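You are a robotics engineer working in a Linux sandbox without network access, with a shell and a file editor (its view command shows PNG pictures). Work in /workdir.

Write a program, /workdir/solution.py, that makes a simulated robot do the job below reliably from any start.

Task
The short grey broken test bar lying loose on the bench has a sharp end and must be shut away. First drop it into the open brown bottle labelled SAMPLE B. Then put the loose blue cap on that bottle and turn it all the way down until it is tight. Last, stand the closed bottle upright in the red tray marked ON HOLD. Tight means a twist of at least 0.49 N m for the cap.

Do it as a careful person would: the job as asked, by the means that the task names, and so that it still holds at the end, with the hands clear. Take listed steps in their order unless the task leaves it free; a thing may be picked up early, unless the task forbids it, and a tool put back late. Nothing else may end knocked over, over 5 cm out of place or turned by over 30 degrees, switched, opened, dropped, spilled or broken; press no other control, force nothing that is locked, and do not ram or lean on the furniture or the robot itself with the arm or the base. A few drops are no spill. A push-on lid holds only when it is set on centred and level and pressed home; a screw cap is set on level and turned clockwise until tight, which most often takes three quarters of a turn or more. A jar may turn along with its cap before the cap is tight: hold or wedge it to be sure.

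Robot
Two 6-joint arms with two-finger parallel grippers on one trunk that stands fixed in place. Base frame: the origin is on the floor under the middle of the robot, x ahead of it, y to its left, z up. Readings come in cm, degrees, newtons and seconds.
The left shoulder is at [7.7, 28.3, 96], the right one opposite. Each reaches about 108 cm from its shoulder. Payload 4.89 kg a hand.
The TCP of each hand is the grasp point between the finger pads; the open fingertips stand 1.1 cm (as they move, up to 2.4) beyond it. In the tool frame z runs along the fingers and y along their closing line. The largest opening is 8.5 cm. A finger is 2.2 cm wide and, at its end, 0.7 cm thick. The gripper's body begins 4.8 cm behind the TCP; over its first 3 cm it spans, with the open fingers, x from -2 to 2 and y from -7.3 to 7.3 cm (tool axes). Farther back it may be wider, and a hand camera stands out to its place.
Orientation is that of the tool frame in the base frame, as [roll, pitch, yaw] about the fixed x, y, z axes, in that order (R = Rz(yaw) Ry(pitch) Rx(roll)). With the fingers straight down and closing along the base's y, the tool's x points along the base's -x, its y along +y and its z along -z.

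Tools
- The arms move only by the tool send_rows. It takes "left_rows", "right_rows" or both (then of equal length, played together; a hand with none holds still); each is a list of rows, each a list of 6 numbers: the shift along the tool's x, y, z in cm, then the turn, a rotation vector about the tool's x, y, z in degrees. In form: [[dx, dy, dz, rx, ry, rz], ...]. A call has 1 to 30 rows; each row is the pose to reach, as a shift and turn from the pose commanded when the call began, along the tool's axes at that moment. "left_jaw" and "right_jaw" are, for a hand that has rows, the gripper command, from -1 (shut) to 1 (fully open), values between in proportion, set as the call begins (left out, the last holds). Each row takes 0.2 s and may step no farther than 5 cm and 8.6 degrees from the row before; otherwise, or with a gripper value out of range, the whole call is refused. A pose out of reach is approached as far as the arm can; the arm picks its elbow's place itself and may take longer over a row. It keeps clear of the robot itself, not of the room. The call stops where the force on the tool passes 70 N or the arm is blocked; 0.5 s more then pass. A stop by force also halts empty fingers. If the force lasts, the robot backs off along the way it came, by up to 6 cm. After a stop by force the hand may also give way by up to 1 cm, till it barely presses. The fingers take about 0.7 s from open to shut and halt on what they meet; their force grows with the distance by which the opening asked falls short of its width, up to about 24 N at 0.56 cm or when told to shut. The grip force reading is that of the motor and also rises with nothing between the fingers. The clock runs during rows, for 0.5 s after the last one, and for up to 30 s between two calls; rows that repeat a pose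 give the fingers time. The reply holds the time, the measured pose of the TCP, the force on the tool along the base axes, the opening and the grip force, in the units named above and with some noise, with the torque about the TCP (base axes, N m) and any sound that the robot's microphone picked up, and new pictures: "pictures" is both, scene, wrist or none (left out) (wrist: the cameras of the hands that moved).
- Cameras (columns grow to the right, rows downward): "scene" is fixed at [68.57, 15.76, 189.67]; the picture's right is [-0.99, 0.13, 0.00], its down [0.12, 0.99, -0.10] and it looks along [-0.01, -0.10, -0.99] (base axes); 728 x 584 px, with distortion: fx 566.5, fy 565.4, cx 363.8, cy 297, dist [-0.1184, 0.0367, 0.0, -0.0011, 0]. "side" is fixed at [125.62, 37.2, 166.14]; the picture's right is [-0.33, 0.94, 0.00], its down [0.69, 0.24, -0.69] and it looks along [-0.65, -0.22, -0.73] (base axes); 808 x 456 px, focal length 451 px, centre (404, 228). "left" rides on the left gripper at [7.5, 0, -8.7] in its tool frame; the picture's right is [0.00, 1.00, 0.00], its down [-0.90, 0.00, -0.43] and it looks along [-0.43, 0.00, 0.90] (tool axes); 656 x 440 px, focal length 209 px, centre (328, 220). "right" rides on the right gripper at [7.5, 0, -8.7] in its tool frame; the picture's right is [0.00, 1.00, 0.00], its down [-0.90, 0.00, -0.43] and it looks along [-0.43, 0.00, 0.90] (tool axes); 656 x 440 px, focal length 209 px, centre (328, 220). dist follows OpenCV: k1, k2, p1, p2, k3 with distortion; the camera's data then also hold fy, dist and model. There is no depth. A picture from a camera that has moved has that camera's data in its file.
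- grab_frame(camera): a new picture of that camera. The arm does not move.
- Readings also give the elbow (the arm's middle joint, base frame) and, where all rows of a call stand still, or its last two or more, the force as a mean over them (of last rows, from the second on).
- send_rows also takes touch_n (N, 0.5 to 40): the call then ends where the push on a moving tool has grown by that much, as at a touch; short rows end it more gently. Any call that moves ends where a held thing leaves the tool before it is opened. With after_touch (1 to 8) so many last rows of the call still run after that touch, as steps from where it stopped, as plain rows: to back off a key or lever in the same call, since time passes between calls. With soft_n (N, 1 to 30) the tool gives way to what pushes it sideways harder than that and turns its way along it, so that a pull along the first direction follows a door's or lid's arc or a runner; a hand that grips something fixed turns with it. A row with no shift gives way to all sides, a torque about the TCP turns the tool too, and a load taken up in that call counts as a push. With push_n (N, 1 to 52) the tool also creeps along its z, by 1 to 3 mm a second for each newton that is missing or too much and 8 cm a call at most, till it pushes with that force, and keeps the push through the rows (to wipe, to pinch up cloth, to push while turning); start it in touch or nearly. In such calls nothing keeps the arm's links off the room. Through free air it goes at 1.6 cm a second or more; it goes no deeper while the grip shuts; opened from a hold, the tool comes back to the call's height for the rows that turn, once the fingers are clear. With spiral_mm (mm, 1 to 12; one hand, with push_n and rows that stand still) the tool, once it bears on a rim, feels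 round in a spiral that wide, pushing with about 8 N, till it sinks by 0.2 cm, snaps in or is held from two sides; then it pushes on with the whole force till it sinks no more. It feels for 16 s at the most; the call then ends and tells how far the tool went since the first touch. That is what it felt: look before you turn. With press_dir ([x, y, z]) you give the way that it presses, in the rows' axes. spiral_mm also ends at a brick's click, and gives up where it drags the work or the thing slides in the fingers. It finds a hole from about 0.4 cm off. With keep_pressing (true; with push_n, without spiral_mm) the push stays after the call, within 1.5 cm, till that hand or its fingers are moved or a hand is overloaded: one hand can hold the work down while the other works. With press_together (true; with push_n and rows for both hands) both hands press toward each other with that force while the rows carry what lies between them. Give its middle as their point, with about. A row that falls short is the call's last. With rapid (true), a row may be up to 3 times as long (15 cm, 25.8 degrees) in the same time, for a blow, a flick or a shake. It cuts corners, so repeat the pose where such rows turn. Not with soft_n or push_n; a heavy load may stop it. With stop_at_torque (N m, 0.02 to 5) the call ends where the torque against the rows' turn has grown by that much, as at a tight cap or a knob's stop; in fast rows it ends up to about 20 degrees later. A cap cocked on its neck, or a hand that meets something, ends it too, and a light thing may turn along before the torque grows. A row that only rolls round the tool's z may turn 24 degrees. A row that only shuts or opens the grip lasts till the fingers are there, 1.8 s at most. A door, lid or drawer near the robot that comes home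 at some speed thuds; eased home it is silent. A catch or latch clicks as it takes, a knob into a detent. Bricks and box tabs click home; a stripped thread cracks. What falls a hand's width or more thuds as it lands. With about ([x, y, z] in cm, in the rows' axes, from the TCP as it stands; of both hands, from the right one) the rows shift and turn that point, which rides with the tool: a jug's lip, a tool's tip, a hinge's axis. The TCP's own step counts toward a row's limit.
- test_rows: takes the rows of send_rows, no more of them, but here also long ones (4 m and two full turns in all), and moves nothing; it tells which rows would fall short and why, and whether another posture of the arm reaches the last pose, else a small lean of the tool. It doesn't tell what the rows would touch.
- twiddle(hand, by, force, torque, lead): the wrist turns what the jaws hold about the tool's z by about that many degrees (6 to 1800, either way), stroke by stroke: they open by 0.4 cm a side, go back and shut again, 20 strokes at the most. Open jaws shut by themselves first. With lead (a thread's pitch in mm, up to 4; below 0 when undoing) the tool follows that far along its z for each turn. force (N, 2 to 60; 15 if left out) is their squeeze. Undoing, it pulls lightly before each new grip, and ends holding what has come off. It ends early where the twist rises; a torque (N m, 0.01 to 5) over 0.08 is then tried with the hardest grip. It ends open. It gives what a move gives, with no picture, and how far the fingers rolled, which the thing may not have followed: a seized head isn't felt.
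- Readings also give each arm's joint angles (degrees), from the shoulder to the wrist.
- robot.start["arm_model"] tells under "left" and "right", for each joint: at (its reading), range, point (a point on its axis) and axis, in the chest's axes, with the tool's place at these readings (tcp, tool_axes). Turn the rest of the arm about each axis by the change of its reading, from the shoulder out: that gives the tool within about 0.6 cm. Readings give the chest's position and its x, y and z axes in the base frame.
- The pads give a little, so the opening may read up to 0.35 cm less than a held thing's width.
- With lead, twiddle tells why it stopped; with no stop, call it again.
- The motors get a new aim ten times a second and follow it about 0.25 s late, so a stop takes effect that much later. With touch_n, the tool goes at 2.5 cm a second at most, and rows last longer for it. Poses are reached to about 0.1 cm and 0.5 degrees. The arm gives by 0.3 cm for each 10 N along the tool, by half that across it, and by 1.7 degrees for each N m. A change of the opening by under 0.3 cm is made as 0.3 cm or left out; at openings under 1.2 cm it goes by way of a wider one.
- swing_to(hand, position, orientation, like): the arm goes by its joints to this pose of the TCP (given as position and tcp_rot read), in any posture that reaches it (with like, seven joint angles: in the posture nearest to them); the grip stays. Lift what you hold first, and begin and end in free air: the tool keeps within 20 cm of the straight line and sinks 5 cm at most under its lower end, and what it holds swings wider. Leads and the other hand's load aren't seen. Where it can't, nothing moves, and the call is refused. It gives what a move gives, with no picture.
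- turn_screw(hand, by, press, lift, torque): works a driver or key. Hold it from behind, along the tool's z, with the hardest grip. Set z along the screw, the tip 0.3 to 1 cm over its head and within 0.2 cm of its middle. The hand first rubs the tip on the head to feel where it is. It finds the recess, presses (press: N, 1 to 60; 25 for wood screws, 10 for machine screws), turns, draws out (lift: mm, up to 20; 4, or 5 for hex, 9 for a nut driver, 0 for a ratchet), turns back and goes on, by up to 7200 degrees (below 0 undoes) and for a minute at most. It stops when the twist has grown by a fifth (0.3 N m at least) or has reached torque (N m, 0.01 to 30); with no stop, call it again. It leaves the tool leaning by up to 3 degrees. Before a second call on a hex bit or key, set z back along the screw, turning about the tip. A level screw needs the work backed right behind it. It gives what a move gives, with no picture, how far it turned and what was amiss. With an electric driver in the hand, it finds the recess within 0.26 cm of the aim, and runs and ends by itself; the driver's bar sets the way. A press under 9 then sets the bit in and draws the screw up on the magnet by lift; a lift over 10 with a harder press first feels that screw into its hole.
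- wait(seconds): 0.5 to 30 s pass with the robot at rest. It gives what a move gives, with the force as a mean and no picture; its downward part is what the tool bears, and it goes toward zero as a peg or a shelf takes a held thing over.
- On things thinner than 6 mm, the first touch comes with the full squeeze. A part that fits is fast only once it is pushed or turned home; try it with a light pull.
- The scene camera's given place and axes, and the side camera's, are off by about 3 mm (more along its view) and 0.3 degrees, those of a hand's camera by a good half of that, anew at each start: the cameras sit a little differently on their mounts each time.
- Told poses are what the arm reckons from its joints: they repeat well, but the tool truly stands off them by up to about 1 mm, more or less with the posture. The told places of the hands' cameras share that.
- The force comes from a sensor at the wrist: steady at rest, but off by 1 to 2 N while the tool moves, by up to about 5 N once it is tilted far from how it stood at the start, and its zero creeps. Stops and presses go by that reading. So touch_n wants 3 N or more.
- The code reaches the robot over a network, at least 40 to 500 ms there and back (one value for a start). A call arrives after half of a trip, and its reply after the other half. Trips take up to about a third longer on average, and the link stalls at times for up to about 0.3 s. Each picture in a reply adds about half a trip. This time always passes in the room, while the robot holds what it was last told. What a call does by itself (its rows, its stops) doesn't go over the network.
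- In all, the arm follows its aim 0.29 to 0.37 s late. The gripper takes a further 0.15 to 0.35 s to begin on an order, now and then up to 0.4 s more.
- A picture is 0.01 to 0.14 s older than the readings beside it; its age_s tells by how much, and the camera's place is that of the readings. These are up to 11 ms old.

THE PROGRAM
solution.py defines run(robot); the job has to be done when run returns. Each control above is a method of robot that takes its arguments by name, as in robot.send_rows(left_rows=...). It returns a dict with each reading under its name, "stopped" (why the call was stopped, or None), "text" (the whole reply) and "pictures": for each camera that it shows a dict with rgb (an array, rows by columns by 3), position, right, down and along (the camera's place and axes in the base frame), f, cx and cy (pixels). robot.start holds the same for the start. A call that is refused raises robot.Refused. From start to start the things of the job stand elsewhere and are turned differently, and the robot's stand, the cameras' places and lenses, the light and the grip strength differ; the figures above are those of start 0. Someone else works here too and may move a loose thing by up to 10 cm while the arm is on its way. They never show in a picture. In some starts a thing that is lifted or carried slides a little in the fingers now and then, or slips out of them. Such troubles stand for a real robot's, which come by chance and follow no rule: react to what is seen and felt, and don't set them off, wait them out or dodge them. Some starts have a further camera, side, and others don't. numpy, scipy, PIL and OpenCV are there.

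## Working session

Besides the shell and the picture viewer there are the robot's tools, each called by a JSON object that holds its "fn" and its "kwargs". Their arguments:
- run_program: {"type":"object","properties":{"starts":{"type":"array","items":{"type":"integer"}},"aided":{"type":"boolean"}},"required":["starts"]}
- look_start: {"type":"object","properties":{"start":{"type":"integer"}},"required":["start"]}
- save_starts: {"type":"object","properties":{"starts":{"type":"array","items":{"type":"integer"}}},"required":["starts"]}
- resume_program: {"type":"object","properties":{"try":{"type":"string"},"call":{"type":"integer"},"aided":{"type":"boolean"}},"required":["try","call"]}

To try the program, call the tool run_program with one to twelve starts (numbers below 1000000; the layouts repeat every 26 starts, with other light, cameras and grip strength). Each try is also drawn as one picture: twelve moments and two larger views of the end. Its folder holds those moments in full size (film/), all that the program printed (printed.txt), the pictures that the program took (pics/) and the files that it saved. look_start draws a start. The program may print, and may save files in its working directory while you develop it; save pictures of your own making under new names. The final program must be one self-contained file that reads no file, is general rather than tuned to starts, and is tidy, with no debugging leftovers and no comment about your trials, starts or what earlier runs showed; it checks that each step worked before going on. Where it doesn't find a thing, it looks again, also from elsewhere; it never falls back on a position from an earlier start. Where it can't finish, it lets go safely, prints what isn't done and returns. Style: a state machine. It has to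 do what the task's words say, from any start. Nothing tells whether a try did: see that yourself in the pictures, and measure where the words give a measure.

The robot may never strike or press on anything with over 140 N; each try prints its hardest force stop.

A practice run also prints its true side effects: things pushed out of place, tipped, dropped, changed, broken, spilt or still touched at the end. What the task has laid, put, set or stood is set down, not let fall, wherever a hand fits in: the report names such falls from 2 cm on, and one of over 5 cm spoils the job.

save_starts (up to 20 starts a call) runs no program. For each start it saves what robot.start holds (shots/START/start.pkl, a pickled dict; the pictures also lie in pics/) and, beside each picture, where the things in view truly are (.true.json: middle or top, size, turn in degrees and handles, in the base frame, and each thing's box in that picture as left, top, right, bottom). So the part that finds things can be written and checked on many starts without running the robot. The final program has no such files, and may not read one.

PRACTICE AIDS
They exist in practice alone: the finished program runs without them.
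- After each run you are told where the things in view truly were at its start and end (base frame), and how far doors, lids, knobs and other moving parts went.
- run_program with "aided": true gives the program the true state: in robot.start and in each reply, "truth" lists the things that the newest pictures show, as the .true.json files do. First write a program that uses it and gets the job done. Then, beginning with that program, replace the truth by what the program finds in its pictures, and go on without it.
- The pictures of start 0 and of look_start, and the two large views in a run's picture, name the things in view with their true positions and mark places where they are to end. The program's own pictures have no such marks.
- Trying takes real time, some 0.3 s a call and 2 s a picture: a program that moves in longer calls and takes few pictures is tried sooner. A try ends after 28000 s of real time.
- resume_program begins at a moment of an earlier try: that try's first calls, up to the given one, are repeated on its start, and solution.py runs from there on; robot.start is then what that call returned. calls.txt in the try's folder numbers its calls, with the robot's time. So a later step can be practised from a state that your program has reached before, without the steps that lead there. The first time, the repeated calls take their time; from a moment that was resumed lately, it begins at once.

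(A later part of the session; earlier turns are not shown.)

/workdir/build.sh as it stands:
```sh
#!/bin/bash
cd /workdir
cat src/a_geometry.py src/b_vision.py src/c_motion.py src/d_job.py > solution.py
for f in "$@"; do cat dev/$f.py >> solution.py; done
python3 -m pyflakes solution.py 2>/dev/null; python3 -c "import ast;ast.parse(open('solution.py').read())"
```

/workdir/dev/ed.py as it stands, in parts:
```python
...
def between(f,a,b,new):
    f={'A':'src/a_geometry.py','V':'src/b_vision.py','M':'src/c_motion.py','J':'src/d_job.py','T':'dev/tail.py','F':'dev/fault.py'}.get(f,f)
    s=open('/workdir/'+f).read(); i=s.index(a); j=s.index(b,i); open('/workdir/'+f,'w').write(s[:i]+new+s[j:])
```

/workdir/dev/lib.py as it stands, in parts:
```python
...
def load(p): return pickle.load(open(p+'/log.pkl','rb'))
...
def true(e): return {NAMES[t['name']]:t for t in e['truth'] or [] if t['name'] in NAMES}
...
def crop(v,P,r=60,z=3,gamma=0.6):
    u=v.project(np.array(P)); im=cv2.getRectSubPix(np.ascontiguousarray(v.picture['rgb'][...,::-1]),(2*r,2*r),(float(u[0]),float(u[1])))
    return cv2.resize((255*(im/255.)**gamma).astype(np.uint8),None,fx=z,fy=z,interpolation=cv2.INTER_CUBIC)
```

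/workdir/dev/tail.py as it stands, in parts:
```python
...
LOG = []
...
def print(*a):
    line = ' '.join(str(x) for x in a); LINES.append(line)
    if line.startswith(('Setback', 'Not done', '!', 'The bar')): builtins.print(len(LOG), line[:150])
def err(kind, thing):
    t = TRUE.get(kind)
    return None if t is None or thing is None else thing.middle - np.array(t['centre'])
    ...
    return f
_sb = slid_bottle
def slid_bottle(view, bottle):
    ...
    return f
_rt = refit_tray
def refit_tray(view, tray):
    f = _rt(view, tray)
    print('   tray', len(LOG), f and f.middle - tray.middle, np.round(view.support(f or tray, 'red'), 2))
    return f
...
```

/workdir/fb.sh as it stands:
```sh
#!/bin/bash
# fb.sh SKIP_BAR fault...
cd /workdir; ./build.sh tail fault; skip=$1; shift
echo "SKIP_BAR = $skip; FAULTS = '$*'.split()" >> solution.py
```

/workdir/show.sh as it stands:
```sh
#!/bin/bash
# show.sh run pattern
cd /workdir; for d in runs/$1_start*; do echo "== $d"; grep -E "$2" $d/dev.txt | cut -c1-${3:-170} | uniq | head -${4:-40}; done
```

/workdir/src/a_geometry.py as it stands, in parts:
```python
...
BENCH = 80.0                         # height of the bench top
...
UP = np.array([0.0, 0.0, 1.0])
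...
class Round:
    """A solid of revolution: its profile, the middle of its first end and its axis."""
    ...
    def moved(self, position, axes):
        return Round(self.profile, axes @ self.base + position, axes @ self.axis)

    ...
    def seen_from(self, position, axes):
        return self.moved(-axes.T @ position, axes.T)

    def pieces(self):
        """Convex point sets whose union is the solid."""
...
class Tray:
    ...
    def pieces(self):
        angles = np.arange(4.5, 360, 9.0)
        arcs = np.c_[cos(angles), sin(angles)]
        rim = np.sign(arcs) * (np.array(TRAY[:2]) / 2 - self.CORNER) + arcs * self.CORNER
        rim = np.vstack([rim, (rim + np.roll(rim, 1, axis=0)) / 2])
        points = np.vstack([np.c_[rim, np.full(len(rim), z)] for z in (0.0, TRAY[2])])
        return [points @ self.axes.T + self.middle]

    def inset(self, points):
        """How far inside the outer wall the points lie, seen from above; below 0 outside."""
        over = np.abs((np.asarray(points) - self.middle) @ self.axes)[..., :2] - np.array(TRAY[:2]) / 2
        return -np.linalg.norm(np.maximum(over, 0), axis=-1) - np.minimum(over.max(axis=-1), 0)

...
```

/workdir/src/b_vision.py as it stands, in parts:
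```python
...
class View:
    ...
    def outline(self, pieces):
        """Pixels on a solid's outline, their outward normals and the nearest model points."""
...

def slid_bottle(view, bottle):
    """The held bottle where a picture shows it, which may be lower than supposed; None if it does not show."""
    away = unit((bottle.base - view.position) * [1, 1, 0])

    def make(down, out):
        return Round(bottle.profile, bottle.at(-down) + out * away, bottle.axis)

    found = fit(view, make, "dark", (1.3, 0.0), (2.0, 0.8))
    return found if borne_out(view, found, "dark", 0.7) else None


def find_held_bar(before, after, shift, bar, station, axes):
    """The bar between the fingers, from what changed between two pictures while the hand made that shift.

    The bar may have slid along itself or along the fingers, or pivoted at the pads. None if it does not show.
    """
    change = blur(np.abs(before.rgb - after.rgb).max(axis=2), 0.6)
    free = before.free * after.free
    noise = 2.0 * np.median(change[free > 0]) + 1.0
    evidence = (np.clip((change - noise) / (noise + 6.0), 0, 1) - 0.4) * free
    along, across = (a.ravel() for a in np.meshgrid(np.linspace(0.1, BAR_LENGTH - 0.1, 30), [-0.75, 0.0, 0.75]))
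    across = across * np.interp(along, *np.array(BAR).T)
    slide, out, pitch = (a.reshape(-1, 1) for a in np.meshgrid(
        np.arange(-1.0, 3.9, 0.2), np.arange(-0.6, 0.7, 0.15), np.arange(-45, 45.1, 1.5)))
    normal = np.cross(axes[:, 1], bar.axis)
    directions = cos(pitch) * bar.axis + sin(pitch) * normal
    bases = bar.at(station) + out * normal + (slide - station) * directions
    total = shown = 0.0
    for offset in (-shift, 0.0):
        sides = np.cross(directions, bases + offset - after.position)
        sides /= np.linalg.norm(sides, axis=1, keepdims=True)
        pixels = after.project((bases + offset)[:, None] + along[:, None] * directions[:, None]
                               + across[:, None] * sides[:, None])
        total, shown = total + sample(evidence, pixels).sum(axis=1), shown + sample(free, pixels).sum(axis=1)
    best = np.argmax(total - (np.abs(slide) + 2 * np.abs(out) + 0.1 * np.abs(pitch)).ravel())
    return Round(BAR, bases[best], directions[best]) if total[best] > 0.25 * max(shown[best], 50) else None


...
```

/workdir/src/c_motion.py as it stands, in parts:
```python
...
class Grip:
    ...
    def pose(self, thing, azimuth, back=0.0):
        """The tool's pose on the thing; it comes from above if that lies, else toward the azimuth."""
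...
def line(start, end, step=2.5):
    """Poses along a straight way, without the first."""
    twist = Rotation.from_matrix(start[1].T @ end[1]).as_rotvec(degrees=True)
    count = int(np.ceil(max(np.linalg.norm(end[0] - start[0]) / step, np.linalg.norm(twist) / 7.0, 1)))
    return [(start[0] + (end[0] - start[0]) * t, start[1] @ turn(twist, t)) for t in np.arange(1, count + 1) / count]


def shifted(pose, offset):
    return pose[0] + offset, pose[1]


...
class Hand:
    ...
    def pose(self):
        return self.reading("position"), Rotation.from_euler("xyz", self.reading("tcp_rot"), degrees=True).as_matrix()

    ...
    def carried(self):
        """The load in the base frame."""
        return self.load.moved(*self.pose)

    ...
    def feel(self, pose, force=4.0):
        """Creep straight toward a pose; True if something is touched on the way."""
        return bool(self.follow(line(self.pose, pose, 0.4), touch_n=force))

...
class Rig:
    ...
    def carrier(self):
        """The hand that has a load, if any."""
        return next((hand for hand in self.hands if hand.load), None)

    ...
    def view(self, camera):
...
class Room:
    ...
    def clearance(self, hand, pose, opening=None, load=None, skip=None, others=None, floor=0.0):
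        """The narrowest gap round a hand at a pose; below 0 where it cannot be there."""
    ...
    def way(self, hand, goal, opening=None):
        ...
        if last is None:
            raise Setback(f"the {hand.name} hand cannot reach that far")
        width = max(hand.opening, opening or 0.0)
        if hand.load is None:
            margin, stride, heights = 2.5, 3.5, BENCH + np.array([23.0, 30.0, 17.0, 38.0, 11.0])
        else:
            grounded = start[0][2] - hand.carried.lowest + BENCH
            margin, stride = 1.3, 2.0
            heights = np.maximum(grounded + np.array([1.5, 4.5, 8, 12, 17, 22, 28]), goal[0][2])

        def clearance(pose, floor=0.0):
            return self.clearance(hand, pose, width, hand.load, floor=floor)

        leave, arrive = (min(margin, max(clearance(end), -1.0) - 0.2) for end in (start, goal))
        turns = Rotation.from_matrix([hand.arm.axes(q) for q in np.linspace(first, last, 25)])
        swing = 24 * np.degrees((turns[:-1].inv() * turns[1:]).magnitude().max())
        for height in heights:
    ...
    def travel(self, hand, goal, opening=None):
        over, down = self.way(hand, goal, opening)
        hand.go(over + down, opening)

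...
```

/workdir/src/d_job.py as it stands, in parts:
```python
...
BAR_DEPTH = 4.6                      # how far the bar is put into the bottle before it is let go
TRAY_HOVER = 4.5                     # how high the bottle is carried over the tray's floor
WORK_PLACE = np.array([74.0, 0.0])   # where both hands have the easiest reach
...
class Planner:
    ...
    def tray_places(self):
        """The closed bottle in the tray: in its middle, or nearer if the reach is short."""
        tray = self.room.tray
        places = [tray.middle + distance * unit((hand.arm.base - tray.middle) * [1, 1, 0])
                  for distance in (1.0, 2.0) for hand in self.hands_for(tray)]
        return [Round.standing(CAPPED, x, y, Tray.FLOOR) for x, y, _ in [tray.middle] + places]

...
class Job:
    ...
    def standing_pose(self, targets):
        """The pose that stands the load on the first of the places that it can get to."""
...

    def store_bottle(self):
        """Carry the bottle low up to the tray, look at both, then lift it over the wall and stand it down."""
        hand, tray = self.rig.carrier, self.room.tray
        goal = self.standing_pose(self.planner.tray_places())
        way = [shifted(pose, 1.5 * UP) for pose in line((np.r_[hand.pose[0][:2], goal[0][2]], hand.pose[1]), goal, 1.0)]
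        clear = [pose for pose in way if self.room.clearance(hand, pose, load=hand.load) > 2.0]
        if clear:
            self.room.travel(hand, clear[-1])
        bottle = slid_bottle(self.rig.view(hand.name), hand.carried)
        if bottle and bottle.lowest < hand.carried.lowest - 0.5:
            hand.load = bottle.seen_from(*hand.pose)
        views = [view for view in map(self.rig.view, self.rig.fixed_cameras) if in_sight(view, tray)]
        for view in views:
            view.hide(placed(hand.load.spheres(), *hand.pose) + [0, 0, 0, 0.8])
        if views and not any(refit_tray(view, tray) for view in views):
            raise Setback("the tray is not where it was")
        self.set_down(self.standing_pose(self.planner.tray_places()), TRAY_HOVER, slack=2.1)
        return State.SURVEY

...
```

```bash
cd /workdir && tail -n 6 /tmp/o_bottle.txt /tmp/o_capped.txt; python3 - <<'E'
from dev.lib import *
for s,a,b in ((7,134,147),(10,136,150)):
    L=load(f'runs/018_start{s}'); print(s)
    for e in L[a:b]:
        t=true(e); r=e['readings']
        print(e['n'],e['control'][:4],e['who'][2:5],r['clock'],np.array(r['left_position']),r['left_gripper_width'],r['left_gripper_force'],np.array(r['left_contact_force']),[(v['centre'],v.get('tilt')) for k,v in t.items() if k in('bottle',)], (r['stopped'] or '')[:50])
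E
./show.sh 018 "plan|held|slid|FAILED|@" 140
```

```text
==> /tmp/o_bottle.txt <==
bottle ok 30 of 30 steps [ 0 26  4]

==> /tmp/o_capped.txt <==
capped ok 30 of 30 steps [ 0 27  3]
7
134 send ['go', 'take', 'pick_up'] 299.9 [69.03  6.27 92.49] 8.52 0.0 [ 1.1  0.6 -1.9] [([76.2, 2.5, 86.8], 0)] 
135 grab ['pick_up', 'take_bottle', 'wrapped'] 299.9 [69.03  6.27 92.49] 8.52 0.0 [ 1.1  0.6 -1.9] [([76.2, 2.5, 86.8], 0)] 
136 send ['go', 'move', 'take'] 301.5 [70.75  5.7  91.54] 8.52 0.0 [ 0.4  0.6 -2. ] [([76.2, 2.5, 86.8], 0)] 
137 send ['feel', 'close_in', 'take'] 306.3 [76.2   2.63 87.3 ] 8.52 0.0 [ 0.7  0.2 -2.2] [([76.2, 2.5, 86.8], 0)] 
138 send ['close_on', 'close_in', 'take'] 308.5 [76.18  2.63 87.32] 6.93 41.4 [ 2.1 -0.3  1.6] [([76.2, 2.6, 86.8], 0)] 
139 send ['go', 'pick_up', 'take_bottle'] 309.9 [76.16  2.61 88.23] 6.93 41.2 [ 1.   0.4 -6.3] [([76.2, 2.5, 87.7], 0)] 
140 send ['go', 'travel', 'store_bottle'] 312.4 [84.1   3.44 95.34] 1.83 0.1 [ 0.9 -0.1 -2.5] [([77.5, 2.9, 86.8], 0)] stopped in row 9 (left hand): the held thing left 
141 send ['go', 'travel', 'park'] 317.9 [ 40.03  41.96 115.03] 8.49 0.1 [ 0.5  0.1 -0.2] [([77.5, 2.9, 86.8], 0)] 
142 grab ['survey', 'survey', 'wrapped'] 317.9 [ 40.03  41.96 115.03] 8.49 0.1 [ 0.5  0.1 -0.2] [([77.5, 2.9, 86.8], 0)] 
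143 grab ['survey', 'survey', 'wrapped'] 317.9 [ 40.03  41.96 115.03] 8.49 0.1 [ 0.5  0.1 -0.2] [([77.5, 2.9, 86.8], 0)] 
144 send ['go', 'take', 'pick_up'] 322.9 [ 70.3    6.8  102.98] 8.49 0.0 [ 0.7  0.4 -1.8] [([77.5, 2.9, 86.8], 0)] 
145 grab ['take', 'pick_up', 'take_bottle'] 322.9 [ 70.3    6.8  102.98] 8.49 0.0 [ 0.7  0.4 -1.8] [([77.5, 2.9, 86.8], 0)] 
146 send ['go', 'take', 'pick_up'] 325.2 [70.3   6.6  92.42] 8.49 0.1 [ 0.8  0.1 -2. ] [([77.5, 2.9, 86.8], 0)] 
10
136 send ['go', 'take', 'pick_up'] 297.8 [66.47  7.11 92.48] 8.48 0.0 [-2.4 -0.6  0.6] [([73.1, 3.1, 86.8], 0)] 
137 grab ['pick_up', 'take_bottle', 'wrapped'] 297.8 [66.47  7.11 92.48] 8.48 0.0 [-2.4 -0.6  0.6] [([73.1, 3.1, 86.8], 0)] 
138 send ['go', 'move', 'take'] 299.2 [67.59  6.16 91.54] 8.48 0.1 [-2.5 -0.5  0.4] [([73.1, 3.1, 86.8], 0)] 
139 send ['feel', 'close_in', 'take'] 304.0 [72.83  3.09 87.34] 8.48 0.0 [-2.6 -0.8  0.5] [([73.1, 3.1, 86.8], 0)] 
140 send ['close_on', 'close_in', 'take'] 306.5 [72.84  3.04 87.36] 6.8 36.4 [-2.1 -1.2  0.2] [([73.0, 2.9, 86.8], 0)] 
141 send ['go', 'pick_up', 'take_bottle'] 307.8 [72.86  3.03 88.29] 6.8 36.5 [-2.6 -0.7 -3.7] [([73.1, 2.9, 87.7], 0)] 
142 send ['go', 'travel', 'store_bottle'] 310.1 [82.96  8.26 91.99] 5.36 2.0 [-3.1 -1.5  1.1] [([81.3, 8.7, 86.8], 0)] stopped in row 8 (left hand): the held thing left 
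143 send ['go', 'travel', 'park'] 315.3 [ 40.04  41.96 114.92] 8.52 0.0 [0.1 0.2 0.1] [([81.4, 9.0, 86.8], 0)] 
144 grab ['survey', 'survey', 'wrapped'] 315.3 [ 40.04  41.96 114.92] 8.52 0.0 [0.1 0.2 0.1] [([81.4, 9.0, 86.8], 0)] 
145 send ['go', 'take', 'pick_up'] 319.7 [ 74.35  12.39 102.84] 8.52 0.0 [-2.5 -0.6  0. ] [([81.4, 9.0, 86.8], 0)] 
146 grab ['take', 'pick_up', 'take_bottle'] 319.7 [ 74.35  12.39 102.84] 8.52 0.0 [-2.5 -0.6  0. ] [([81.4, 9.0, 86.8], 0)] 
147 send ['go', 'take', 'pick_up'] 322.0 [74.33 12.33 92.43] 8.52 0.1 [-2.3 -0.8  0.2] [([81.4, 9.0, 86.8], 0)] 
148 grab ['pick_up', 'take_bottle', 'wrapped'] 322.0 [74.33 12.33 92.43] 8.52 0.1 [-2.3 -0.8  0.2] [([81.4, 9.0, 86.8], 0)] 
149 send ['go', 'move', 'take'] 323.4 [75.54 11.4  91.61] 8.52 0.1 [-2.7 -0.6  0.3] [([81.4, 9.0, 86.8], 0)] 
== runs/018_start10
   plan ('left', 100, 3.4, -16)
   @ 15 37.0 ['heard: thud, thud']
Setback in aim_bar: the left hand lost what it held.
   plan ('left', 100, 3.4, -27)
   held 34 belief err [-0.06  0.02 -0.33] true tilt 179 fit err [ 0.16 -0.13 -0.12] fit pitch 1.5
   @ 39 85.8 ['heard: thud']
   plan [('left', 65, 5.6, -34), ('right', 0, 1.3, 174)]
   @ 69 160.4 ['the right tool went since the first touch: [0.16, -0.03, -1.55]', 'stopped in row 3 (right hand): it sank and bears again, o
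   plan [('left', 55, 7.0, -34), ([90.8, 11.9, 87.5], [0.0, 0.0, 1.0])]
Setback in store_bottle: the left hand lost what it held.
   plan [('right', 55, 7.0, 30), ([73.0, 3.0, 87.1], [0.0, 0.0, 1.0])]
   plan [('left', 55, 7.0, -30), ([90.8, 11.9, 87.5], [0.0, 0.0, 1.0])]
   @ 143 310.1 ['stopped in row 8 (left hand): the held thing left the tool; the commanded pose is now the measured one']
Setback in store_bottle: the left hand lost what it held.
   plan [('left', 55, 7.0, -24), ([91.4, 12.1, 87.5], [0.0, 0.0, 1.0])]
   slid 155 belief err [ 0.25 -0.14  0.32] fit err [ 0.35 -0.17  0.1 ] [0.74 0.51]
   plan [('left', 55, 7.0, -24), ([91.4, 12.1, 87.5], [0.0, 0.0, 1.0])]
== runs/018_start11
   plan ('left', 100, 3.4, -18)
   @ 14 32.1 ['heard: thud']
Setback in aim_bar: the left hand lost what it held.
   plan ('left', 100, 3.4, -24)
   held 33 belief err [ 0.11 -0.03  0.16] true tilt 180 fit err [ 0.07  0.   -0.24] fit pitch 1.5
   plan [('left', 65, 5.6, -38), ('right', 0, 1.3, 140)]
   plan [('right', 55, 7.0, 26), ([100.0, 9.8, 87.5], [0.0, 0.0, 1.0])]
Setback in store_bottle: the right hand lost what it held.
   plan [('left', 55, 7.0, -32), ([76.0, 9.0, 87.1], [0.0, 0.0, 1.0])]
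   plan [('left', 55, 7.0, -25), ([100.0, 9.8, 87.5], [0.0, 0.0, 1.0])]
   slid 141 belief err [ 0.72 -0.27  0.26] fit err [ 0.85 -0.31  0.14] [0.72 0.51]
   plan [('left', 55, 7.0, -25), ([100.0, 9.8, 87.5], [0.0, 0.0, 1.0])]
== runs/018_start13
   plan ('left', 100, 3.4, -20)
   @ 14 33.6 ['heard: thud']
Setback in aim_bar: the left hand lost what it held.
   plan ('left', 100, 3.4, -24)
   held 34 belief err [ 0.02  0.08 -0.17] true tilt 180 fit err [0.02 0.08 0.23] fit pitch 0.0
   @ 39 85.4 ['heard: thud']
   plan [('left', 65, 5.6, -41), ('right', 0, 1.3, 140)]
   @ 70 161.6 ['the right tool went since the first touch: [-0.02, -0.12, -1.56]', 'stopped in row 3 (right hand): it sank and bears again, 
   plan [('right', 55, 7.0, 27), ([90.7, 9.6, 87.5], [0.0, 0.0, 1.0])]
Setback in store_bottle: the right hand lost what it held.
   plan [('right', 55, 7.0, 26), ([90.6, 9.7, 87.5], [0.0, 0.0, 1.0])]
   slid 134 belief err [0.97 0.17 0.28] fit err None None
   plan [('right', 55, 7.0, 26), ([90.6, 9.7, 87.5], [0.0, 0.0, 1.0])]
== runs/018_start7
   plan ('left', 100, 3.4, -23)
   @ 14 38.3 ['heard: thud, thud']
Setback in aim_bar: the left hand lost what it held.
   plan [('left', 55, 7.0, -31), ([79.0, 0.0, 86.8], [0.0, 0.0, 1.0])]
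   plan ('left', 100, 3.4, -31)
   held 47 belief err [-0.4   0.28 -0.01] true tilt 174 fit err [ 0.    0.05 -0.  ] fit pitch -6.0
   plan [('left', 65, 5.6, -30), ('right', 0, 1.3, 167)]
   plan [('right', 55, 7.0, 30), ([101.7, 5.0, 87.5], [0.0, 0.0, 1.0])]
Setback in store_bottle: the right hand lost what it held.
   plan [('left', 55, 7.0, -30), ([101.7, 5.0, 87.5], [0.0, 0.0, 1.0])]
   @ 141 312.4 ['stopped in row 9 (left hand): the held thing left the tool; the commanded pose is now the measured one']
Setback in store_bottle: the left hand lost what it held.
   plan [('left', 55, 7.0, -29), ([101.7, 5.0, 87.5], [0.0, 0.0, 1.0])]
   slid 154 belief err [ 0.32 -0.1   0.32] fit err [ 0.32 -0.1   0.36] [0.76 0.5 ]
   plan [('left', 55, 7.0, -29), ([101.7, 5.0, 87.5], [0.0, 0.0, 1.0])]
```

```bash
cd /workdir && python3 - <<'E'
from dev.ed import *
between('J','    def store_bottle(self):','        views = [view for view in map','''    def store_bottle(self):
        """Carry the bottle low up to the tray and touch the bench there, which tells if it has slid.

        Then check the tray, lift the bottle over the wall and stand it down.
        """
        hand, tray = self.rig.carrier, self.room.tray
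        goal = self.standing_pose(self.planner.tray_places())
        way = line((np.r_[hand.pose[0][:2], goal[0][2]], hand.pose[1]), goal, 1.0)
        outside = [shifted(pose, 1.2 * UP) for pose in way if tray.inset(hand.load.moved(*pose).base) < 0]
        clear = [pose for pose in outside if self.room.clearance(hand, pose, load=hand.load) > 2.0]
        if clear:
            self.room.travel(hand, clear[-1])
            if hand.feel(shifted(hand.pose, -3.0 * UP)):
                hand.load = hand.carried.moved(UP * (BENCH - hand.carried.lowest), np.eye(3)).seen_from(*hand.pose)
''')
between('V','def slid_bottle','def find_held_bar','')
between('T','_sb = slid_bottle','_rt = refit_tray','')
sub('T',"""    print('   tray', len(LOG),""","""    j = sys._getframe(2).f_locals.get('self') or sys._getframe(1).f_locals.get('self')
    if j: print('   slid', err('bottle', j.rig.carrier.carried))
    print('   tray', len(LOG),""")
sub('J','TRAY_HOVER = 4.5 ','TRAY_HOVER = 4.7 ')
sub('J','slack=2.1','slack=2.0')
sub('M','[1.5, 4.5, 8, 12, 17, 22, 28]','[1.5, 3, 5, 8, 12, 17, 22, 28]')
E
./fb.sh True capflat wall
```

```text
(no output)
```

{"fn": "run_program", "kwargs": {"starts": [0,2,8,22,23,24], "aided": true}}

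```text
start 0: the program ran to its end; ended at 444 s after 221 calls; force stops 0; side effects: none; picture: runs/019_start0/film.png
truly, at the start (base frame, cm): pulled bar half middle [75.0, 22.1, 80.8], turned 90.0 degrees; lab bottle middle [68.3, 13.1, 86.8], turned -1.0 degrees; red hold tray middle [93.3, 13.9, 81.5], turned -5.0 degrees
truly, at the end (base frame, cm): pulled bar half middle [75.0, 22.1, 80.8], turned 90.0 degrees; lab bottle middle [68.3, 13.0, 86.8], turned -2.0 degrees; red hold tray middle [93.3, 13.9, 81.5], turned -5.0 degrees
truly, parts that move: third gauging bench drawer slides from 0 (shut) to 380 (open) mm: 0 at the start, 0 to 0 on the way, 0 at the end; fourth gauging bench top drawer slides from 0 (shut) to 380 (open) mm: 0 at the start, 0 to 0 on the way, 0 at the end; fourth gauging bench middle drawer slides from 0 (shut) to 380 (open) mm: 0 at the start, 0 to 0 on the way, 0 at the end
25 ! FAULT capflat
27 ! off bottle 0.2
30 ! landed ([68.2, 12.6, 94.2], 20)
30 Setback in set_cap: the right hand lost what it held.
48 Setback in inspect_bottle: the looks at the bottle disagree.
58 Setback in rearrange: the bottle is not where it was.
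69 Setback in rearrange: the bottle is not where it was.
80 Setback in rearrange: the bottle is not where it was.
91 Setback in rearrange: the bottle is not where it was.
102 Setback in rearrange: the bottle is not where it was.
113 Setback in rearrange: the bottle is not where it was.
124 Setback in rearrange: the bottle is not where it was.
135 Setback in rearrange: the bottle is not where it was.
146 Setback in rearrange: the bottle is not where it was.
154 Setback in inspect_bottle: the looks at the bottle disagree.
164 Setback in rearrange: the bottle is not where it was.
175 Setback in rearrange: the bottle is not where it was.
186 Setback in rearrange: the bottle is not where it was.
197 Setback in rearrange: the bottle is not where it was.
208 Setback in rearrange: the bottle is not where it was.
219 Setback in rearrange: the bottle is not where it was.
221 Not done: turn the cap tight.
221 Not done: stand the bottle in the red tray.

start 2: the program ran to its end; ended at 782 s after 329 calls; force stops 0; side effects: lab bottle/cap on the floor; lab bottle broken; picture: runs/019_start2/film.png
truly, at the start (base frame, cm): pulled bar half middle [75.0, 17.0, 80.8], turned 90.0 degrees; lab bottle middle [68.2, 13.5, 86.8], turned 179.0 degrees; red hold tray middle [92.0, 7.5, 81.5], turned -116.0 degrees
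truly, at the end (base frame, cm): pulled bar half middle [75.2, 17.6, 80.8], turned -4.0 degrees; lab bottle middle [-833.6, 16837.7, -5999.8], turned 70.0 degrees; red hold tray middle [92.0, 7.5, 81.5], turned -116.0 degrees
truly, parts that move: third gauging bench drawer slides from 0 (shut) to 380 (open) mm: 0 at the start, 0 to 0 on the way, 0 at the end; fourth gauging bench top drawer slides from 0 (shut) to 380 (open) mm: 0 at the start, 0 to 0 on the way, 0 at the end; fourth gauging bench middle drawer slides from 0 (shut) to 380 (open) mm: 0 at the start, 0 to 0 on the way, 0 at the end
14 Setback in hold_bottle: the bottle is not where it was.
37 ! FAULT capflat
39 ! off bottle 5.0
42 ! landed ([76.4, -3.7, 81.3], 180)
42 Setback in set_cap: the right hand lost what it held.
65 Setback in take_cap: the cap lies another way than it seemed from afar.
170 ! FAULT wall
171 ! inset -0.9
174 ! landed ([82.3, 7.7, 89.8], 2)
174 Setback in store_bottle: the left hand lost what it held.
189 Setback in survey: I do not find the bottle.
203 Setback in survey: I do not find the bottle.
217 Setback in survey: I do not find the bottle.
231 Setback in choose: no hand can get at the things as they lie.
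245 Setback in survey: I do not find the bottle.
259 Setback in survey: I do not find the bottle.
273 Setback in survey: I do not find the bottle.
287 Setback in survey: I do not find the bottle.
301 Setback in survey: I do not find the bottle.
315 Setback in survey: I do not find the bottle.
329 Setback in survey: I do not find the bottle.
329 Not done: stand the bottle in the red tray.

start 8: the program ran to its end; ended at 285 s after 129 calls; force stops 0; side effects: none; picture: runs/019_start8/film.png
truly, at the start (base frame, cm): pulled bar half middle [75.0, 17.0, 80.8], turned 90.0 degrees; lab bottle middle [64.2, -6.5, 86.8], turned -132.0 degrees; red hold tray middle [91.8, 6.0, 81.5], turned -75.0 degrees; cap middle [77.0, -10.0, 81.3], turned 90.0 degrees
truly, at the end (base frame, cm): pulled bar half middle [75.0, 17.0, 80.8], turned 90.0 degrees; lab bottle middle [95.5, 7.2, 87.2], turned -132.0 degrees; red hold tray middle [96.1, 6.9, 81.5], turned -63.0 degrees
truly, parts that move: fourth gauging bench top drawer slides from 0 (shut) to 380 (open) mm: 0 at the start, 0 to 0 on the way, 0 at the end; fourth gauging bench middle drawer slides from 0 (shut) to 380 (open) mm: 0 at the start, 0 to 0 on the way, 0 at the end; third gauging bench drawer slides from 0 (shut) to 380 (open) mm: 0 at the start, 0 to 0 on the way, 0 at the end
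25 ! FAULT capflat
27 ! off bottle 0.3
30 ! landed ([89.1, -12.5, 81.3], 1)
30 Setback in set_cap: the right hand lost what it held.
105 ! FAULT wall
106 ! inset -2.1
109 ! landed ([78.9, 1.4, 87.2], 13)
109 Setback in store_bottle: the right hand lost what it held.

start 22: the program ran to its end; ended at 446 s after 195 calls; force stops 0; side effects: none; picture: runs/019_start22/film.png
truly, at the start (base frame, cm): pulled bar half middle [80.0, 12.0, 80.8], turned 90.0 degrees; lab bottle middle [91.3, -16.7, 86.8], turned -80.0 degrees; red hold tray middle [95.0, -1.0, 81.5], turned -163.0 degrees
truly, at the end (base frame, cm): pulled bar half middle [80.0, 12.0, 80.8], turned 90.0 degrees; lab bottle middle [94.4, -1.9, 87.2], turned -67.0 degrees; red hold tray middle [95.1, -1.0, 81.5], turned -163.0 degrees
truly, parts that move: fourth gauging bench top drawer slides from 0 (shut) to 380 (open) mm: 0 at the start, 0 to 0 on the way, 0 at the end; fourth gauging bench middle drawer slides from 0 (shut) to 380 (open) mm: 0 at the start, 0 to 0 on the way, 0 at the end; third gauging bench drawer slides from 0 (shut) to 380 (open) mm: 0 at the start, 0 to 0 on the way, 0 at the end
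39 ! FAULT capflat
41 ! off bottle 3.3
44 ! landed ([82.3, -15.0, 81.3], 180)
44 Setback in set_cap: the right hand lost what it held.
67 Setback in take_cap: the cap lies another way than it seemed from afar.
173 ! FAULT wall
174 ! inset -1.3
177 ! landed ([81.4, -2.1, 87.2], 10)
177 Setback in store_bottle: the right hand lost what it held.

start 23: the program ran to its end; ended at 445 s after 196 calls; force stops 0; side effects: lab bottle/cap was dropped, not set down; picture: runs/019_start23/film.png
truly, at the start (base frame, cm): pulled bar half middle [75.0, 22.0, 80.8], turned 90.0 degrees; lab bottle middle [72.5, -12.8, 86.8], turned -13.0 degrees; red hold tray middle [93.1, 18.2, 81.5], turned -103.0 degrees
truly, at the end (base frame, cm): pulled bar half middle [75.0, 22.0, 80.8], turned 90.0 degrees; lab bottle middle [93.5, 18.0, 87.2], turned -3.0 degrees; red hold tray middle [93.1, 18.2, 81.5], turned -103.0 degrees
truly, parts that move: fourth gauging bench top drawer slides from 0 (shut) to 380 (open) mm: 0 at the start, 0 to 0 on the way, 0 at the end; third gauging bench drawer slides from 0 (shut) to 380 (open) mm: 0 at the start, 0 to 0 on the way, 0 at the end
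22 ! FAULT capflat
24 ! off bottle 2.0
27 ! landed ([78.9, 0.6, 81.3], 180)
27 Setback in set_cap: the left hand lost what it held.
49 Setback in take_cap: the cap lies another way than it seemed from afar.
158 ! FAULT wall
159 ! inset -1.4
162 ! landed ([87.5, 8.5, 89.6], 8)
162 Setback in store_bottle: the right hand lost what it held.

start 24: the program ran to its end; ended at 418 s after 196 calls; force stops 0; side effects: lab bottle tipped; picture: runs/019_start24/film.png
truly, at the start (base frame, cm): pulled bar half middle [80.0, 22.0, 80.8], turned 90.0 degrees; lab bottle middle [76.7, 9.8, 86.8], turned -45.0 degrees; red hold tray middle [99.9, 13.6, 81.5], turned 148.0 degrees
truly, at the end (base frame, cm): pulled bar half middle [80.1, 22.0, 80.8], turned 93.0 degrees; lab bottle middle [100.5, 15.8, 84.5], turned -21.0 degrees; red hold tray middle [99.9, 13.7, 81.5], turned 148.0 degrees
truly, parts that move: third gauging bench drawer slides from 0 (shut) to 380 (open) mm: 0 at the start, 0 to 0 on the way, 0 at the end; fourth gauging bench top drawer slides from 0 (shut) to 380 (open) mm: 0 at the start, 0 to 0 on the way, 0 at the end; fourth gauging bench middle drawer slides from 0 (shut) to 380 (open) mm: 0 at the start, 0 to 0 on the way, 0 at the end
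7 Setback in rearrange: the bottle is not where it was.
31 ! FAULT capflat
33 ! off bottle 3.8
36 ! landed ([94.5, -9.9, 81.3], 0)
36 Setback in set_cap: the right hand lost what it held.
79 Setback in set_cap: the left hand lost what it held.
107 Setback in set_cap: the left hand lost what it held.
180 ! FAULT wall
181 ! inset 2.5
184 ! landed ([95.8, 12.1, 89.2], 15)
184 Setback in store_bottle: the left hand lost what it held.
186 Setback in choose: no hand can get at the things as they lie.
187 Setback in choose: no hand can get at the things as they lie.
188 Setback in choose: no hand can get at the things as they lie.
189 Setback in choose: no hand can get at the things as they lie.
190 Setback in choose: no hand can get at the things as they lie.
191 Setback in choose: no hand can get at the things as they lie.
192 Setback in choose: no hand can get at the things as they lie.
193 Setback in choose: no hand can get at the things as they lie.
194 Setback in choose: no hand can get at the things as they lie.
195 Setback in choose: no hand can get at the things as they lie.
196 Setback in choose: no hand can get at the things as they lie.
196 Not done: stand the bottle in the red tray.
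```

```bash
cd /workdir && echo == 0; sed -n '/FAULT/,$p' runs/019_start0/dev.txt | grep -v "^[A-Z_]*$" | head -18 | cut -c1-190; for s in 2 8 23 24; do echo == $s; sed -n '/FAULT wall/,$p' runs/019_start$s/dev.txt | grep -v "^[A-Z_]*$" | head -14 | cut -c1-190; done; grep -h -A8 -i "dropped" runs/019_start23/*.txt | head -20 | cut -c1-200
```

```text
== 0
! FAULT capflat
! off bottle 0.2
! landed ([68.2, 12.6, 94.2], 20)
Setback in set_cap: the right hand lost what it held.
   t 104.7 n 43 {'bottle': ([68.4, 12.9, 87.1], [0.0, 0.0, 1.0])} tray [93.  14.4] cap_on True
   plan [('right', 65, 5.6, 41), ('left', 0, 1.3, None)]
   refit 46 inspect_bottle bottle err [-0.05 -1.    0.3 ] was [ 0.06 -0.14  0.3 ] [array([0.79, 1.  ])]
   refit 48 inspect_bottle bottle err [-0.22  0.38  0.3 ] was [-0.05 -1.    0.3 ] [array([0.71, 1.  ])]
Setback in inspect_bottle: the looks at the bottle disagree.
   t 118.8 n 51 {'bottle': ([63.9, 11.3, 83.5], [-0.9, -0.5, 0.0])} tray [93.  14.4] cap_on True
   plan [('left', 55, 7.0, -28), ([76.0, 0.0, 87.1], [0.0, 0.0, 1.0])]
   refit 54 mind_bottle bottle err FAILED was [-4.42 -1.69 -3.3 ] [array([0.17, 1.  ])]
   refit 55 mind_bottle bottle err FAILED was [-4.42 -1.69 -3.3 ] [array([0.36, 0.85])]
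   refit 56 mind_bottle bottle err [-4.41 -1.71 -3.3 ] was [-4.42 -1.69 -3.3 ] [array([0.81, 1.  ])]
   refit 58 take bottle err FAILED was [-4.42 -1.69 -3.3 ] [array([0.16, 1.  ])]
Setback in rearrange: the bottle is not where it was.
   t 139.5 n 62 {'bottle': ([63.9, 11.3, 83.5], [-0.9, -0.5, 0.0])} tray [93.01 14.4 ] cap_on True
   plan [('left', 65, 7.3, -28), ([76.0, 0.0, 87.1], [0.0, 0.0, 1.0])]
== 2
! FAULT wall
! inset -0.9
! landed ([82.3, 7.7, 89.8], 2)
Setback in store_bottle: the left hand lost what it held.
   @ 175 408.1 ['heard: crash, thud']
Setback in survey: I do not find the bottle.
Setback in survey: I do not find the bottle.
Setback in survey: I do not find the bottle.
   t 544.4 n 231 {'bottle': ([93.1, 25.2, 83.5], [1.0, -0.3, 0.0])} tray [92.36  7.37] cap_on True
Setback in choose: no hand can get at the things as they lie.
Setback in survey: I do not find the bottle.
Setback in survey: I do not find the bottle.
Setback in survey: I do not find the bottle.
Setback in survey: I do not find the bottle.
== 8
! FAULT wall
! inset -2.1
! landed ([78.9, 1.4, 87.2], 13)
Setback in store_bottle: the right hand lost what it held.
   t 247.9 n 111 {'bottle': ([77.0, 0.5, 87.1], [0.0, 0.0, 1.0])} tray [95.84  7.12] cap_on True
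   plan [('left', 55, 7.0, -30), ([95.8, 7.1, 87.5], [0.0, 0.0, 1.0])]
   refit 113 mind_bottle bottle err [-0.05  0.09  0.3 ] was [-0.29  0.09  0.3 ] [array([0.97, 1.  ])]
   refit 115 take bottle err [ 0.1  -0.02  0.3 ] was [-0.29  0.09  0.3 ] [array([0.96, 1.  ])]
   slid [0.11 0.07 0.32]
   tray 123 [-0.03  0.    0.  ] [1.   0.84]
   t 284.7 n 129 {'bottle': ([95.1, 7.4, 87.1], [0.0, 0.0, 1.0])} tray [95.84  7.12] cap_on True
   plan [('left', 55, 7.0, -30), ([95.8, 7.1, 87.5], [0.0, 0.0, 1.0])]
Done: put the bar into the bottle.
Done: turn the cap tight.
== 23
! FAULT wall
! inset -1.4
! landed ([87.5, 8.5, 89.6], 8)
Setback in store_bottle: the right hand lost what it held.
   t 374.9 n 164 {'bottle': ([72.2, -0.3, 83.5], [-0.1, -1.0, 0.0])} tray [93.96 17.86] cap_on True
   plan [('right', 55, 7.0, 32), ([82.0, 0.0, 87.1], [0.0, 0.0, 1.0])]
   refit 166 mind_bottle bottle err [-0.   -0.52  0.  ] was [ 0.75 -0.61  0.  ] [array([0.84, 1.  ])]
   refit 168 take bottle err [ 0.01 -0.36  0.  ] was [ 0.75 -0.61  0.  ] [array([0.73, 1.  ])]
   t 411.4 n 180 {'bottle': ([82.1, 0.1, 87.1], [0.0, 0.0, 1.0])} tray [93.96 17.84] cap_on True
   plan [('left', 55, 7.0, -29), ([94.0, 17.8, 87.5], [0.0, 0.0, 1.0])]
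   refit 182 mind_bottle bottle err [ 0.21 -0.15  0.3 ] was [0.1  0.06 0.3 ] [array([0.87, 1.  ])]
   refit 184 take bottle err [ 0.42 -0.23  0.3 ] was [0.1  0.06 0.3 ] [array([0.89, 1.  ])]
   slid [ 0.44 -0.29  0.25]
   tray 190 [0. 0. 0.] [1. 1.]
== 24
! FAULT wall
! inset 2.5
! landed ([95.8, 12.1, 89.2], 15)
Setback in store_bottle: the left hand lost what it held.
   t 409.2 n 186 {'bottle': ([101.2, 16.1, 83.5], [0.5, 0.9, 0.0])} tray [100.33  13.66] cap_on True
Setback in choose: no hand can get at the things as they lie.
   t 409.2 n 187 {'bottle': ([101.2, 16.1, 83.5], [0.5, 0.9, 0.0])} tray [100.33  13.65] cap_on True
Setback in choose: no hand can get at the things as they lie.
   t 409.2 n 188 {'bottle': ([101.2, 16.1, 83.5], [0.5, 0.9, 0.0])} tray [100.33  13.66] cap_on True
Setback in choose: no hand can get at the things as they lie.
   t 409.2 n 189 {'bottle': ([101.2, 16.1, 83.5], [0.5, 0.9, 0.0])} tray [100.33  13.66] cap_on True
Setback in choose: no hand can get at the things as they lie.
   t 409.2 n 190 {'bottle': ([101.2, 16.1, 83.5], [0.5, 0.9, 0.0])} tray [100.33  13.66] cap_on True
Setback in choose: no hand can get at the things as they lie.
```

```bash
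cd /workdir && python3 - <<'E'
from dev.lib import *
rows=[]
for s,a,P in ((0,29,[68,13,90]),(2,173,[84,8,85]),(8,108,[86,4,83]),(23,161,[89,12,85]),(24,183,[97,13,83])):
    L=load(f'runs/019_start{s}'); ims=[]
    for e in L[a:a+16]:
        t=true(e)
        if s!=0 and e['n']<a+8: print(s,e['n'],e['who'][2:4],[(k,t[k]['centre'],t[k].get('tilt')) for k in('bottle','tray') if k in t])
        if e['pictures'] and len(ims)<2 and 'scene' in e['pictures']:
            ims.append(crop(view(e),P,r=70,z=1.8,gamma=0.8))
    rows.append(np.vstack((ims+ims)[:2]))
cv2.imwrite('v/a.png',np.hstack(rows))
E
```

```text
2 173 ['wrapped', 'attempt'] [('bottle', [82.3, 7.7, 89.8], 2), ('tray', [92.0, 7.5, 81.5], 0)]
2 174 ['go', 'travel'] [('bottle', [-833.6, 16837.7, -5999.8], 88), ('tray', [92.0, 7.5, 81.5], 0)]
2 175 ['survey', 'survey'] [('bottle', [-833.6, 16837.7, -5999.8], 88), ('tray', [92.0, 7.5, 81.5], 0)]
2 176 ['survey', 'survey'] [('bottle', [-833.6, 16837.7, -5999.8], 88), ('tray', [92.0, 7.5, 81.5], 0)]
2 177 ['go', 'travel'] [('bottle', [-833.6, 16837.7, -5999.8], 88), ('tray', [92.0, 7.5, 81.5], 0)]
2 178 ['survey', 'survey'] [('bottle', [-833.6, 16837.7, -5999.8], 88), ('tray', [92.0, 7.5, 81.5], 0)]
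2 179 ['go', 'travel'] [('bottle', [-833.6, 16837.7, -5999.8], 88), ('tray', [92.0, 7.5, 81.5], 0)]
2 180 ['go', 'travel'] [('bottle', [-833.6, 16837.7, -5999.8], 88), ('tray', [92.0, 7.5, 81.5], 0)]
8 108 ['wrapped', 'attempt'] [('bottle', [78.9, 1.4, 87.2], 13), ('tray', [96.1, 6.9, 81.5], 0)]
8 109 ['go', 'travel'] [('bottle', [77.3, 0.4, 86.8], 0), ('tray', [96.1, 6.9, 81.5], 0)]
8 110 ['survey', 'survey'] [('bottle', [77.3, 0.4, 86.8], 0), ('tray', [96.1, 6.9, 81.5], 0)]
8 111 ['go', 'take'] [('bottle', [77.3, 0.4, 86.8], 0), ('tray', [96.1, 6.9, 81.5], 0)]
8 112 ['take', 'pick_up'] [('bottle', [77.3, 0.4, 86.8], 0), ('tray', [96.1, 6.9, 81.5], 0)]
8 113 ['go', 'take'] [('bottle', [77.3, 0.4, 86.8], 0), ('tray', [96.1, 6.9, 81.5], 0)]
8 114 ['pick_up', 'take_bottle'] [('bottle', [77.3, 0.4, 86.8], 0), ('tray', [96.1, 6.9, 81.5], 0)]
8 115 ['go', 'move'] [('bottle', [77.3, 0.4, 86.8], 0), ('tray', [96.1, 6.9, 81.5], 0)]
23 161 ['wrapped', 'attempt'] [('bottle', [87.5, 8.5, 89.6], 8), ('tray', [93.1, 18.2, 81.5], 0)]
23 162 ['go', 'travel'] [('bottle', [71.5, 0.3, 83.5], 90), ('tray', [93.1, 18.2, 81.5], 0)]
23 163 ['survey', 'survey'] [('bottle', [71.5, 0.3, 83.5], 90), ('tray', [93.1, 18.2, 81.5], 0)]
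23 164 ['go', 'take'] [('bottle', [71.5, 0.3, 83.5], 90), ('tray', [93.1, 18.2, 81.5], 0)]
23 165 ['take', 'pick_up'] [('bottle', [71.5, 0.3, 83.5], 90), ('tray', [93.1, 18.2, 81.5], 0)]
23 166 ['go', 'take'] [('bottle', [71.5, 0.3, 83.5], 90), ('tray', [93.1, 18.2, 81.5], 0)]
23 167 ['pick_up', 'rearrange'] [('bottle', [71.5, 0.3, 83.5], 90), ('tray', [93.1, 18.2, 81.5], 0)]
23 168 ['go', 'move'] [('bottle', [71.5, 0.3, 83.5], 90), ('tray', [93.1, 18.2, 81.5], 0)]
24 183 ['wrapped', 'attempt'] [('bottle', [95.8, 12.1, 89.2], 15), ('tray', [99.8, 13.4, 81.5], 0)]
24 184 ['go', 'travel'] [('bottle', [100.5, 15.8, 84.5], 84), ('tray', [99.9, 13.7, 81.5], 0)]
24 185 ['survey', 'survey'] [('bottle', [100.5, 15.8, 84.5], 84), ('tray', [99.9, 13.7, 81.5], 0)]
24 186 ['survey', 'survey'] [('bottle', [100.5, 15.8, 84.5], 84), ('tray', [99.9, 13.7, 81.5], 0)]
24 187 ['survey', 'survey'] [('bottle', [100.5, 15.8, 84.5], 84), ('tray', [99.9, 13.7, 81.5], 0)]
24 188 ['survey', 'survey'] [('bottle', [100.5, 15.8, 84.5], 84), ('tray', [99.9, 13.7, 81.5], 0)]
24 189 ['survey', 'survey'] [('bottle', [100.5, 15.8, 84.5], 84), ('tray', [99.9, 13.7, 81.5], 0)]
24 190 ['survey', 'survey'] [('bottle', [100.5, 15.8, 84.5], 84), ('tray', [99.9, 13.7, 81.5], 0)]
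```

View /workdir/v/a.png

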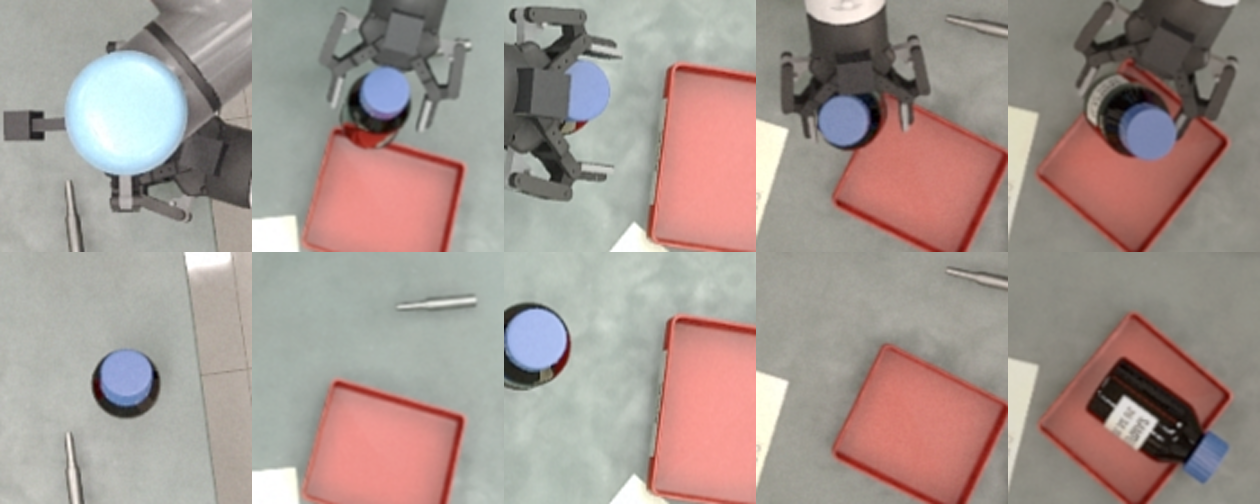

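```bash
cd /workdir && ls runs/019_start23; python3 - <<'E'
from dev.lib import *
L=load('runs/019_start23'); prev=None
for e in L[20:]:
    t=true(e); r=e['readings']
    if 'release' in e['who'] or (e['n']>186) or 173<e['n']<179:
        h='left' if 'left_jaw' in e['args'] else 'right'
        pt=true(L[e['n']-1])
        print(e['n'],e['who'][2:5],[(k,pt.get(k,{}).get('centre'),pt.get(k,{}).get('tilt'),'->',t[k]['centre'],t[k].get('tilt')) for k in('bottle','cap') if k in t and pt.get(k,{}).get('centre')!=t[k]['centre']])
L=load('runs/019_start0'); e=L[50]; v=view(e); print(list(e['pictures']))
e=[e for e in L[48:52] if 'scene' in e['pictures']][0]; v=view(e); b=Round(*L[53]['things']['bottle'])
im=np.ascontiguousarray(v.picture['rgb']).copy(); px,_,_=v.outline(b.pieces())
for u in px: im[int(u[1]),int(u[0])]=(0,255,0)
v.picture['rgb']=im; cv2.imwrite('v/a.png',crop(v,b.middle,r=60,z=4))
E
```

```text
calls.txt
dev.txt
film
film.png
log.pkl
pics
printed.txt
solution.py
27 ['release', 'let_go', 'recover'] []
49 ['release', 'let_go', 'recover'] []
67 ['release', 'let_go', 'set_down'] [('cap', [73.0, 8.9, 82.4], 91, '->', [73.1, 9.0, 82.4], 90)]
83 ['release', 'let_go', 'set_down'] []
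129 ['release', 'grip_cap', 'wrapped'] [('bottle', [72.5, -13.2, 86.8], 1, '->', [72.5, -12.9, 86.8], 1), ('cap', [72.4, -13.3, 93.0], 1, '->', [72.5, -12.9, 93.0], 1)]
142 ['release', 'let_go', 'turn_cap'] [('bottle', [72.9, -13.0, 86.8], 1, '->', [72.9, -12.8, 86.8], 0), ('cap', [72.9, -13.1, 92.9], 1, '->', [72.9, -12.8, 92.9], 0)]
144 ['release', 'let_go', 'turn_cap'] [('bottle', [72.9, -12.8, 86.8], 0, '->', [72.9, -12.7, 86.8], 0), ('cap', [72.9, -12.8, 92.9], 0, '->', [72.9, -12.7, 92.9], 0)]
174 ['feel', 'set_down', 'rearrange'] [('bottle', [82.1, 0.0, 88.5], 1, '->', [82.1, 0.0, 86.9], 1), ('cap', [82.2, 0.0, 94.6], 1, '->', [82.2, 0.0, 92.9], 1)]
175 ['release', 'let_go', 'set_down'] [('bottle', [82.1, 0.0, 86.9], 1, '->', [82.0, 0.0, 86.8], 0), ('cap', [82.2, 0.0, 92.9], 1, '->', [82.0, 0.0, 92.9], 0)]
176 ['go', 'draw_back', 'let_go'] []
177 ['go', 'travel', 'park'] []
178 ['survey', 'survey', 'wrapped'] []
187 ['go', 'pick_up', 'take_bottle'] [('bottle', [82.0, 0.0, 86.8], 0, '->', [82.0, 0.0, 87.8], 0), ('cap', [82.0, 0.0, 92.9], 0, '->', [82.0, 0.0, 93.8], 0)]
188 ['store_bottle', 'wrapped', 'attempt'] []
189 ['store_bottle', 'wrapped', 'attempt'] []
190 ['go', 'travel', 'set_down'] [('bottle', [82.0, 0.0, 87.8], 0, '->', [93.5, 18.0, 92.0], 0), ('cap', [82.0, 0.0, 93.8], 0, '->', [93.5, 18.0, 98.0], 0)]
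191 ['feel', 'set_down', 'store_bottle'] [('bottle', [93.5, 18.0, 92.0], 0, '->', [93.5, 18.0, 87.2], 0), ('cap', [93.5, 18.0, 98.0], 0, '->', [93.5, 18.0, 93.3], 0)]
192 ['release', 'let_go', 'set_down'] []
193 ['go', 'draw_back', 'let_go'] []
194 ['go', 'travel', 'park'] []
195 ['survey', 'survey', 'wrapped'] []
['side']
```

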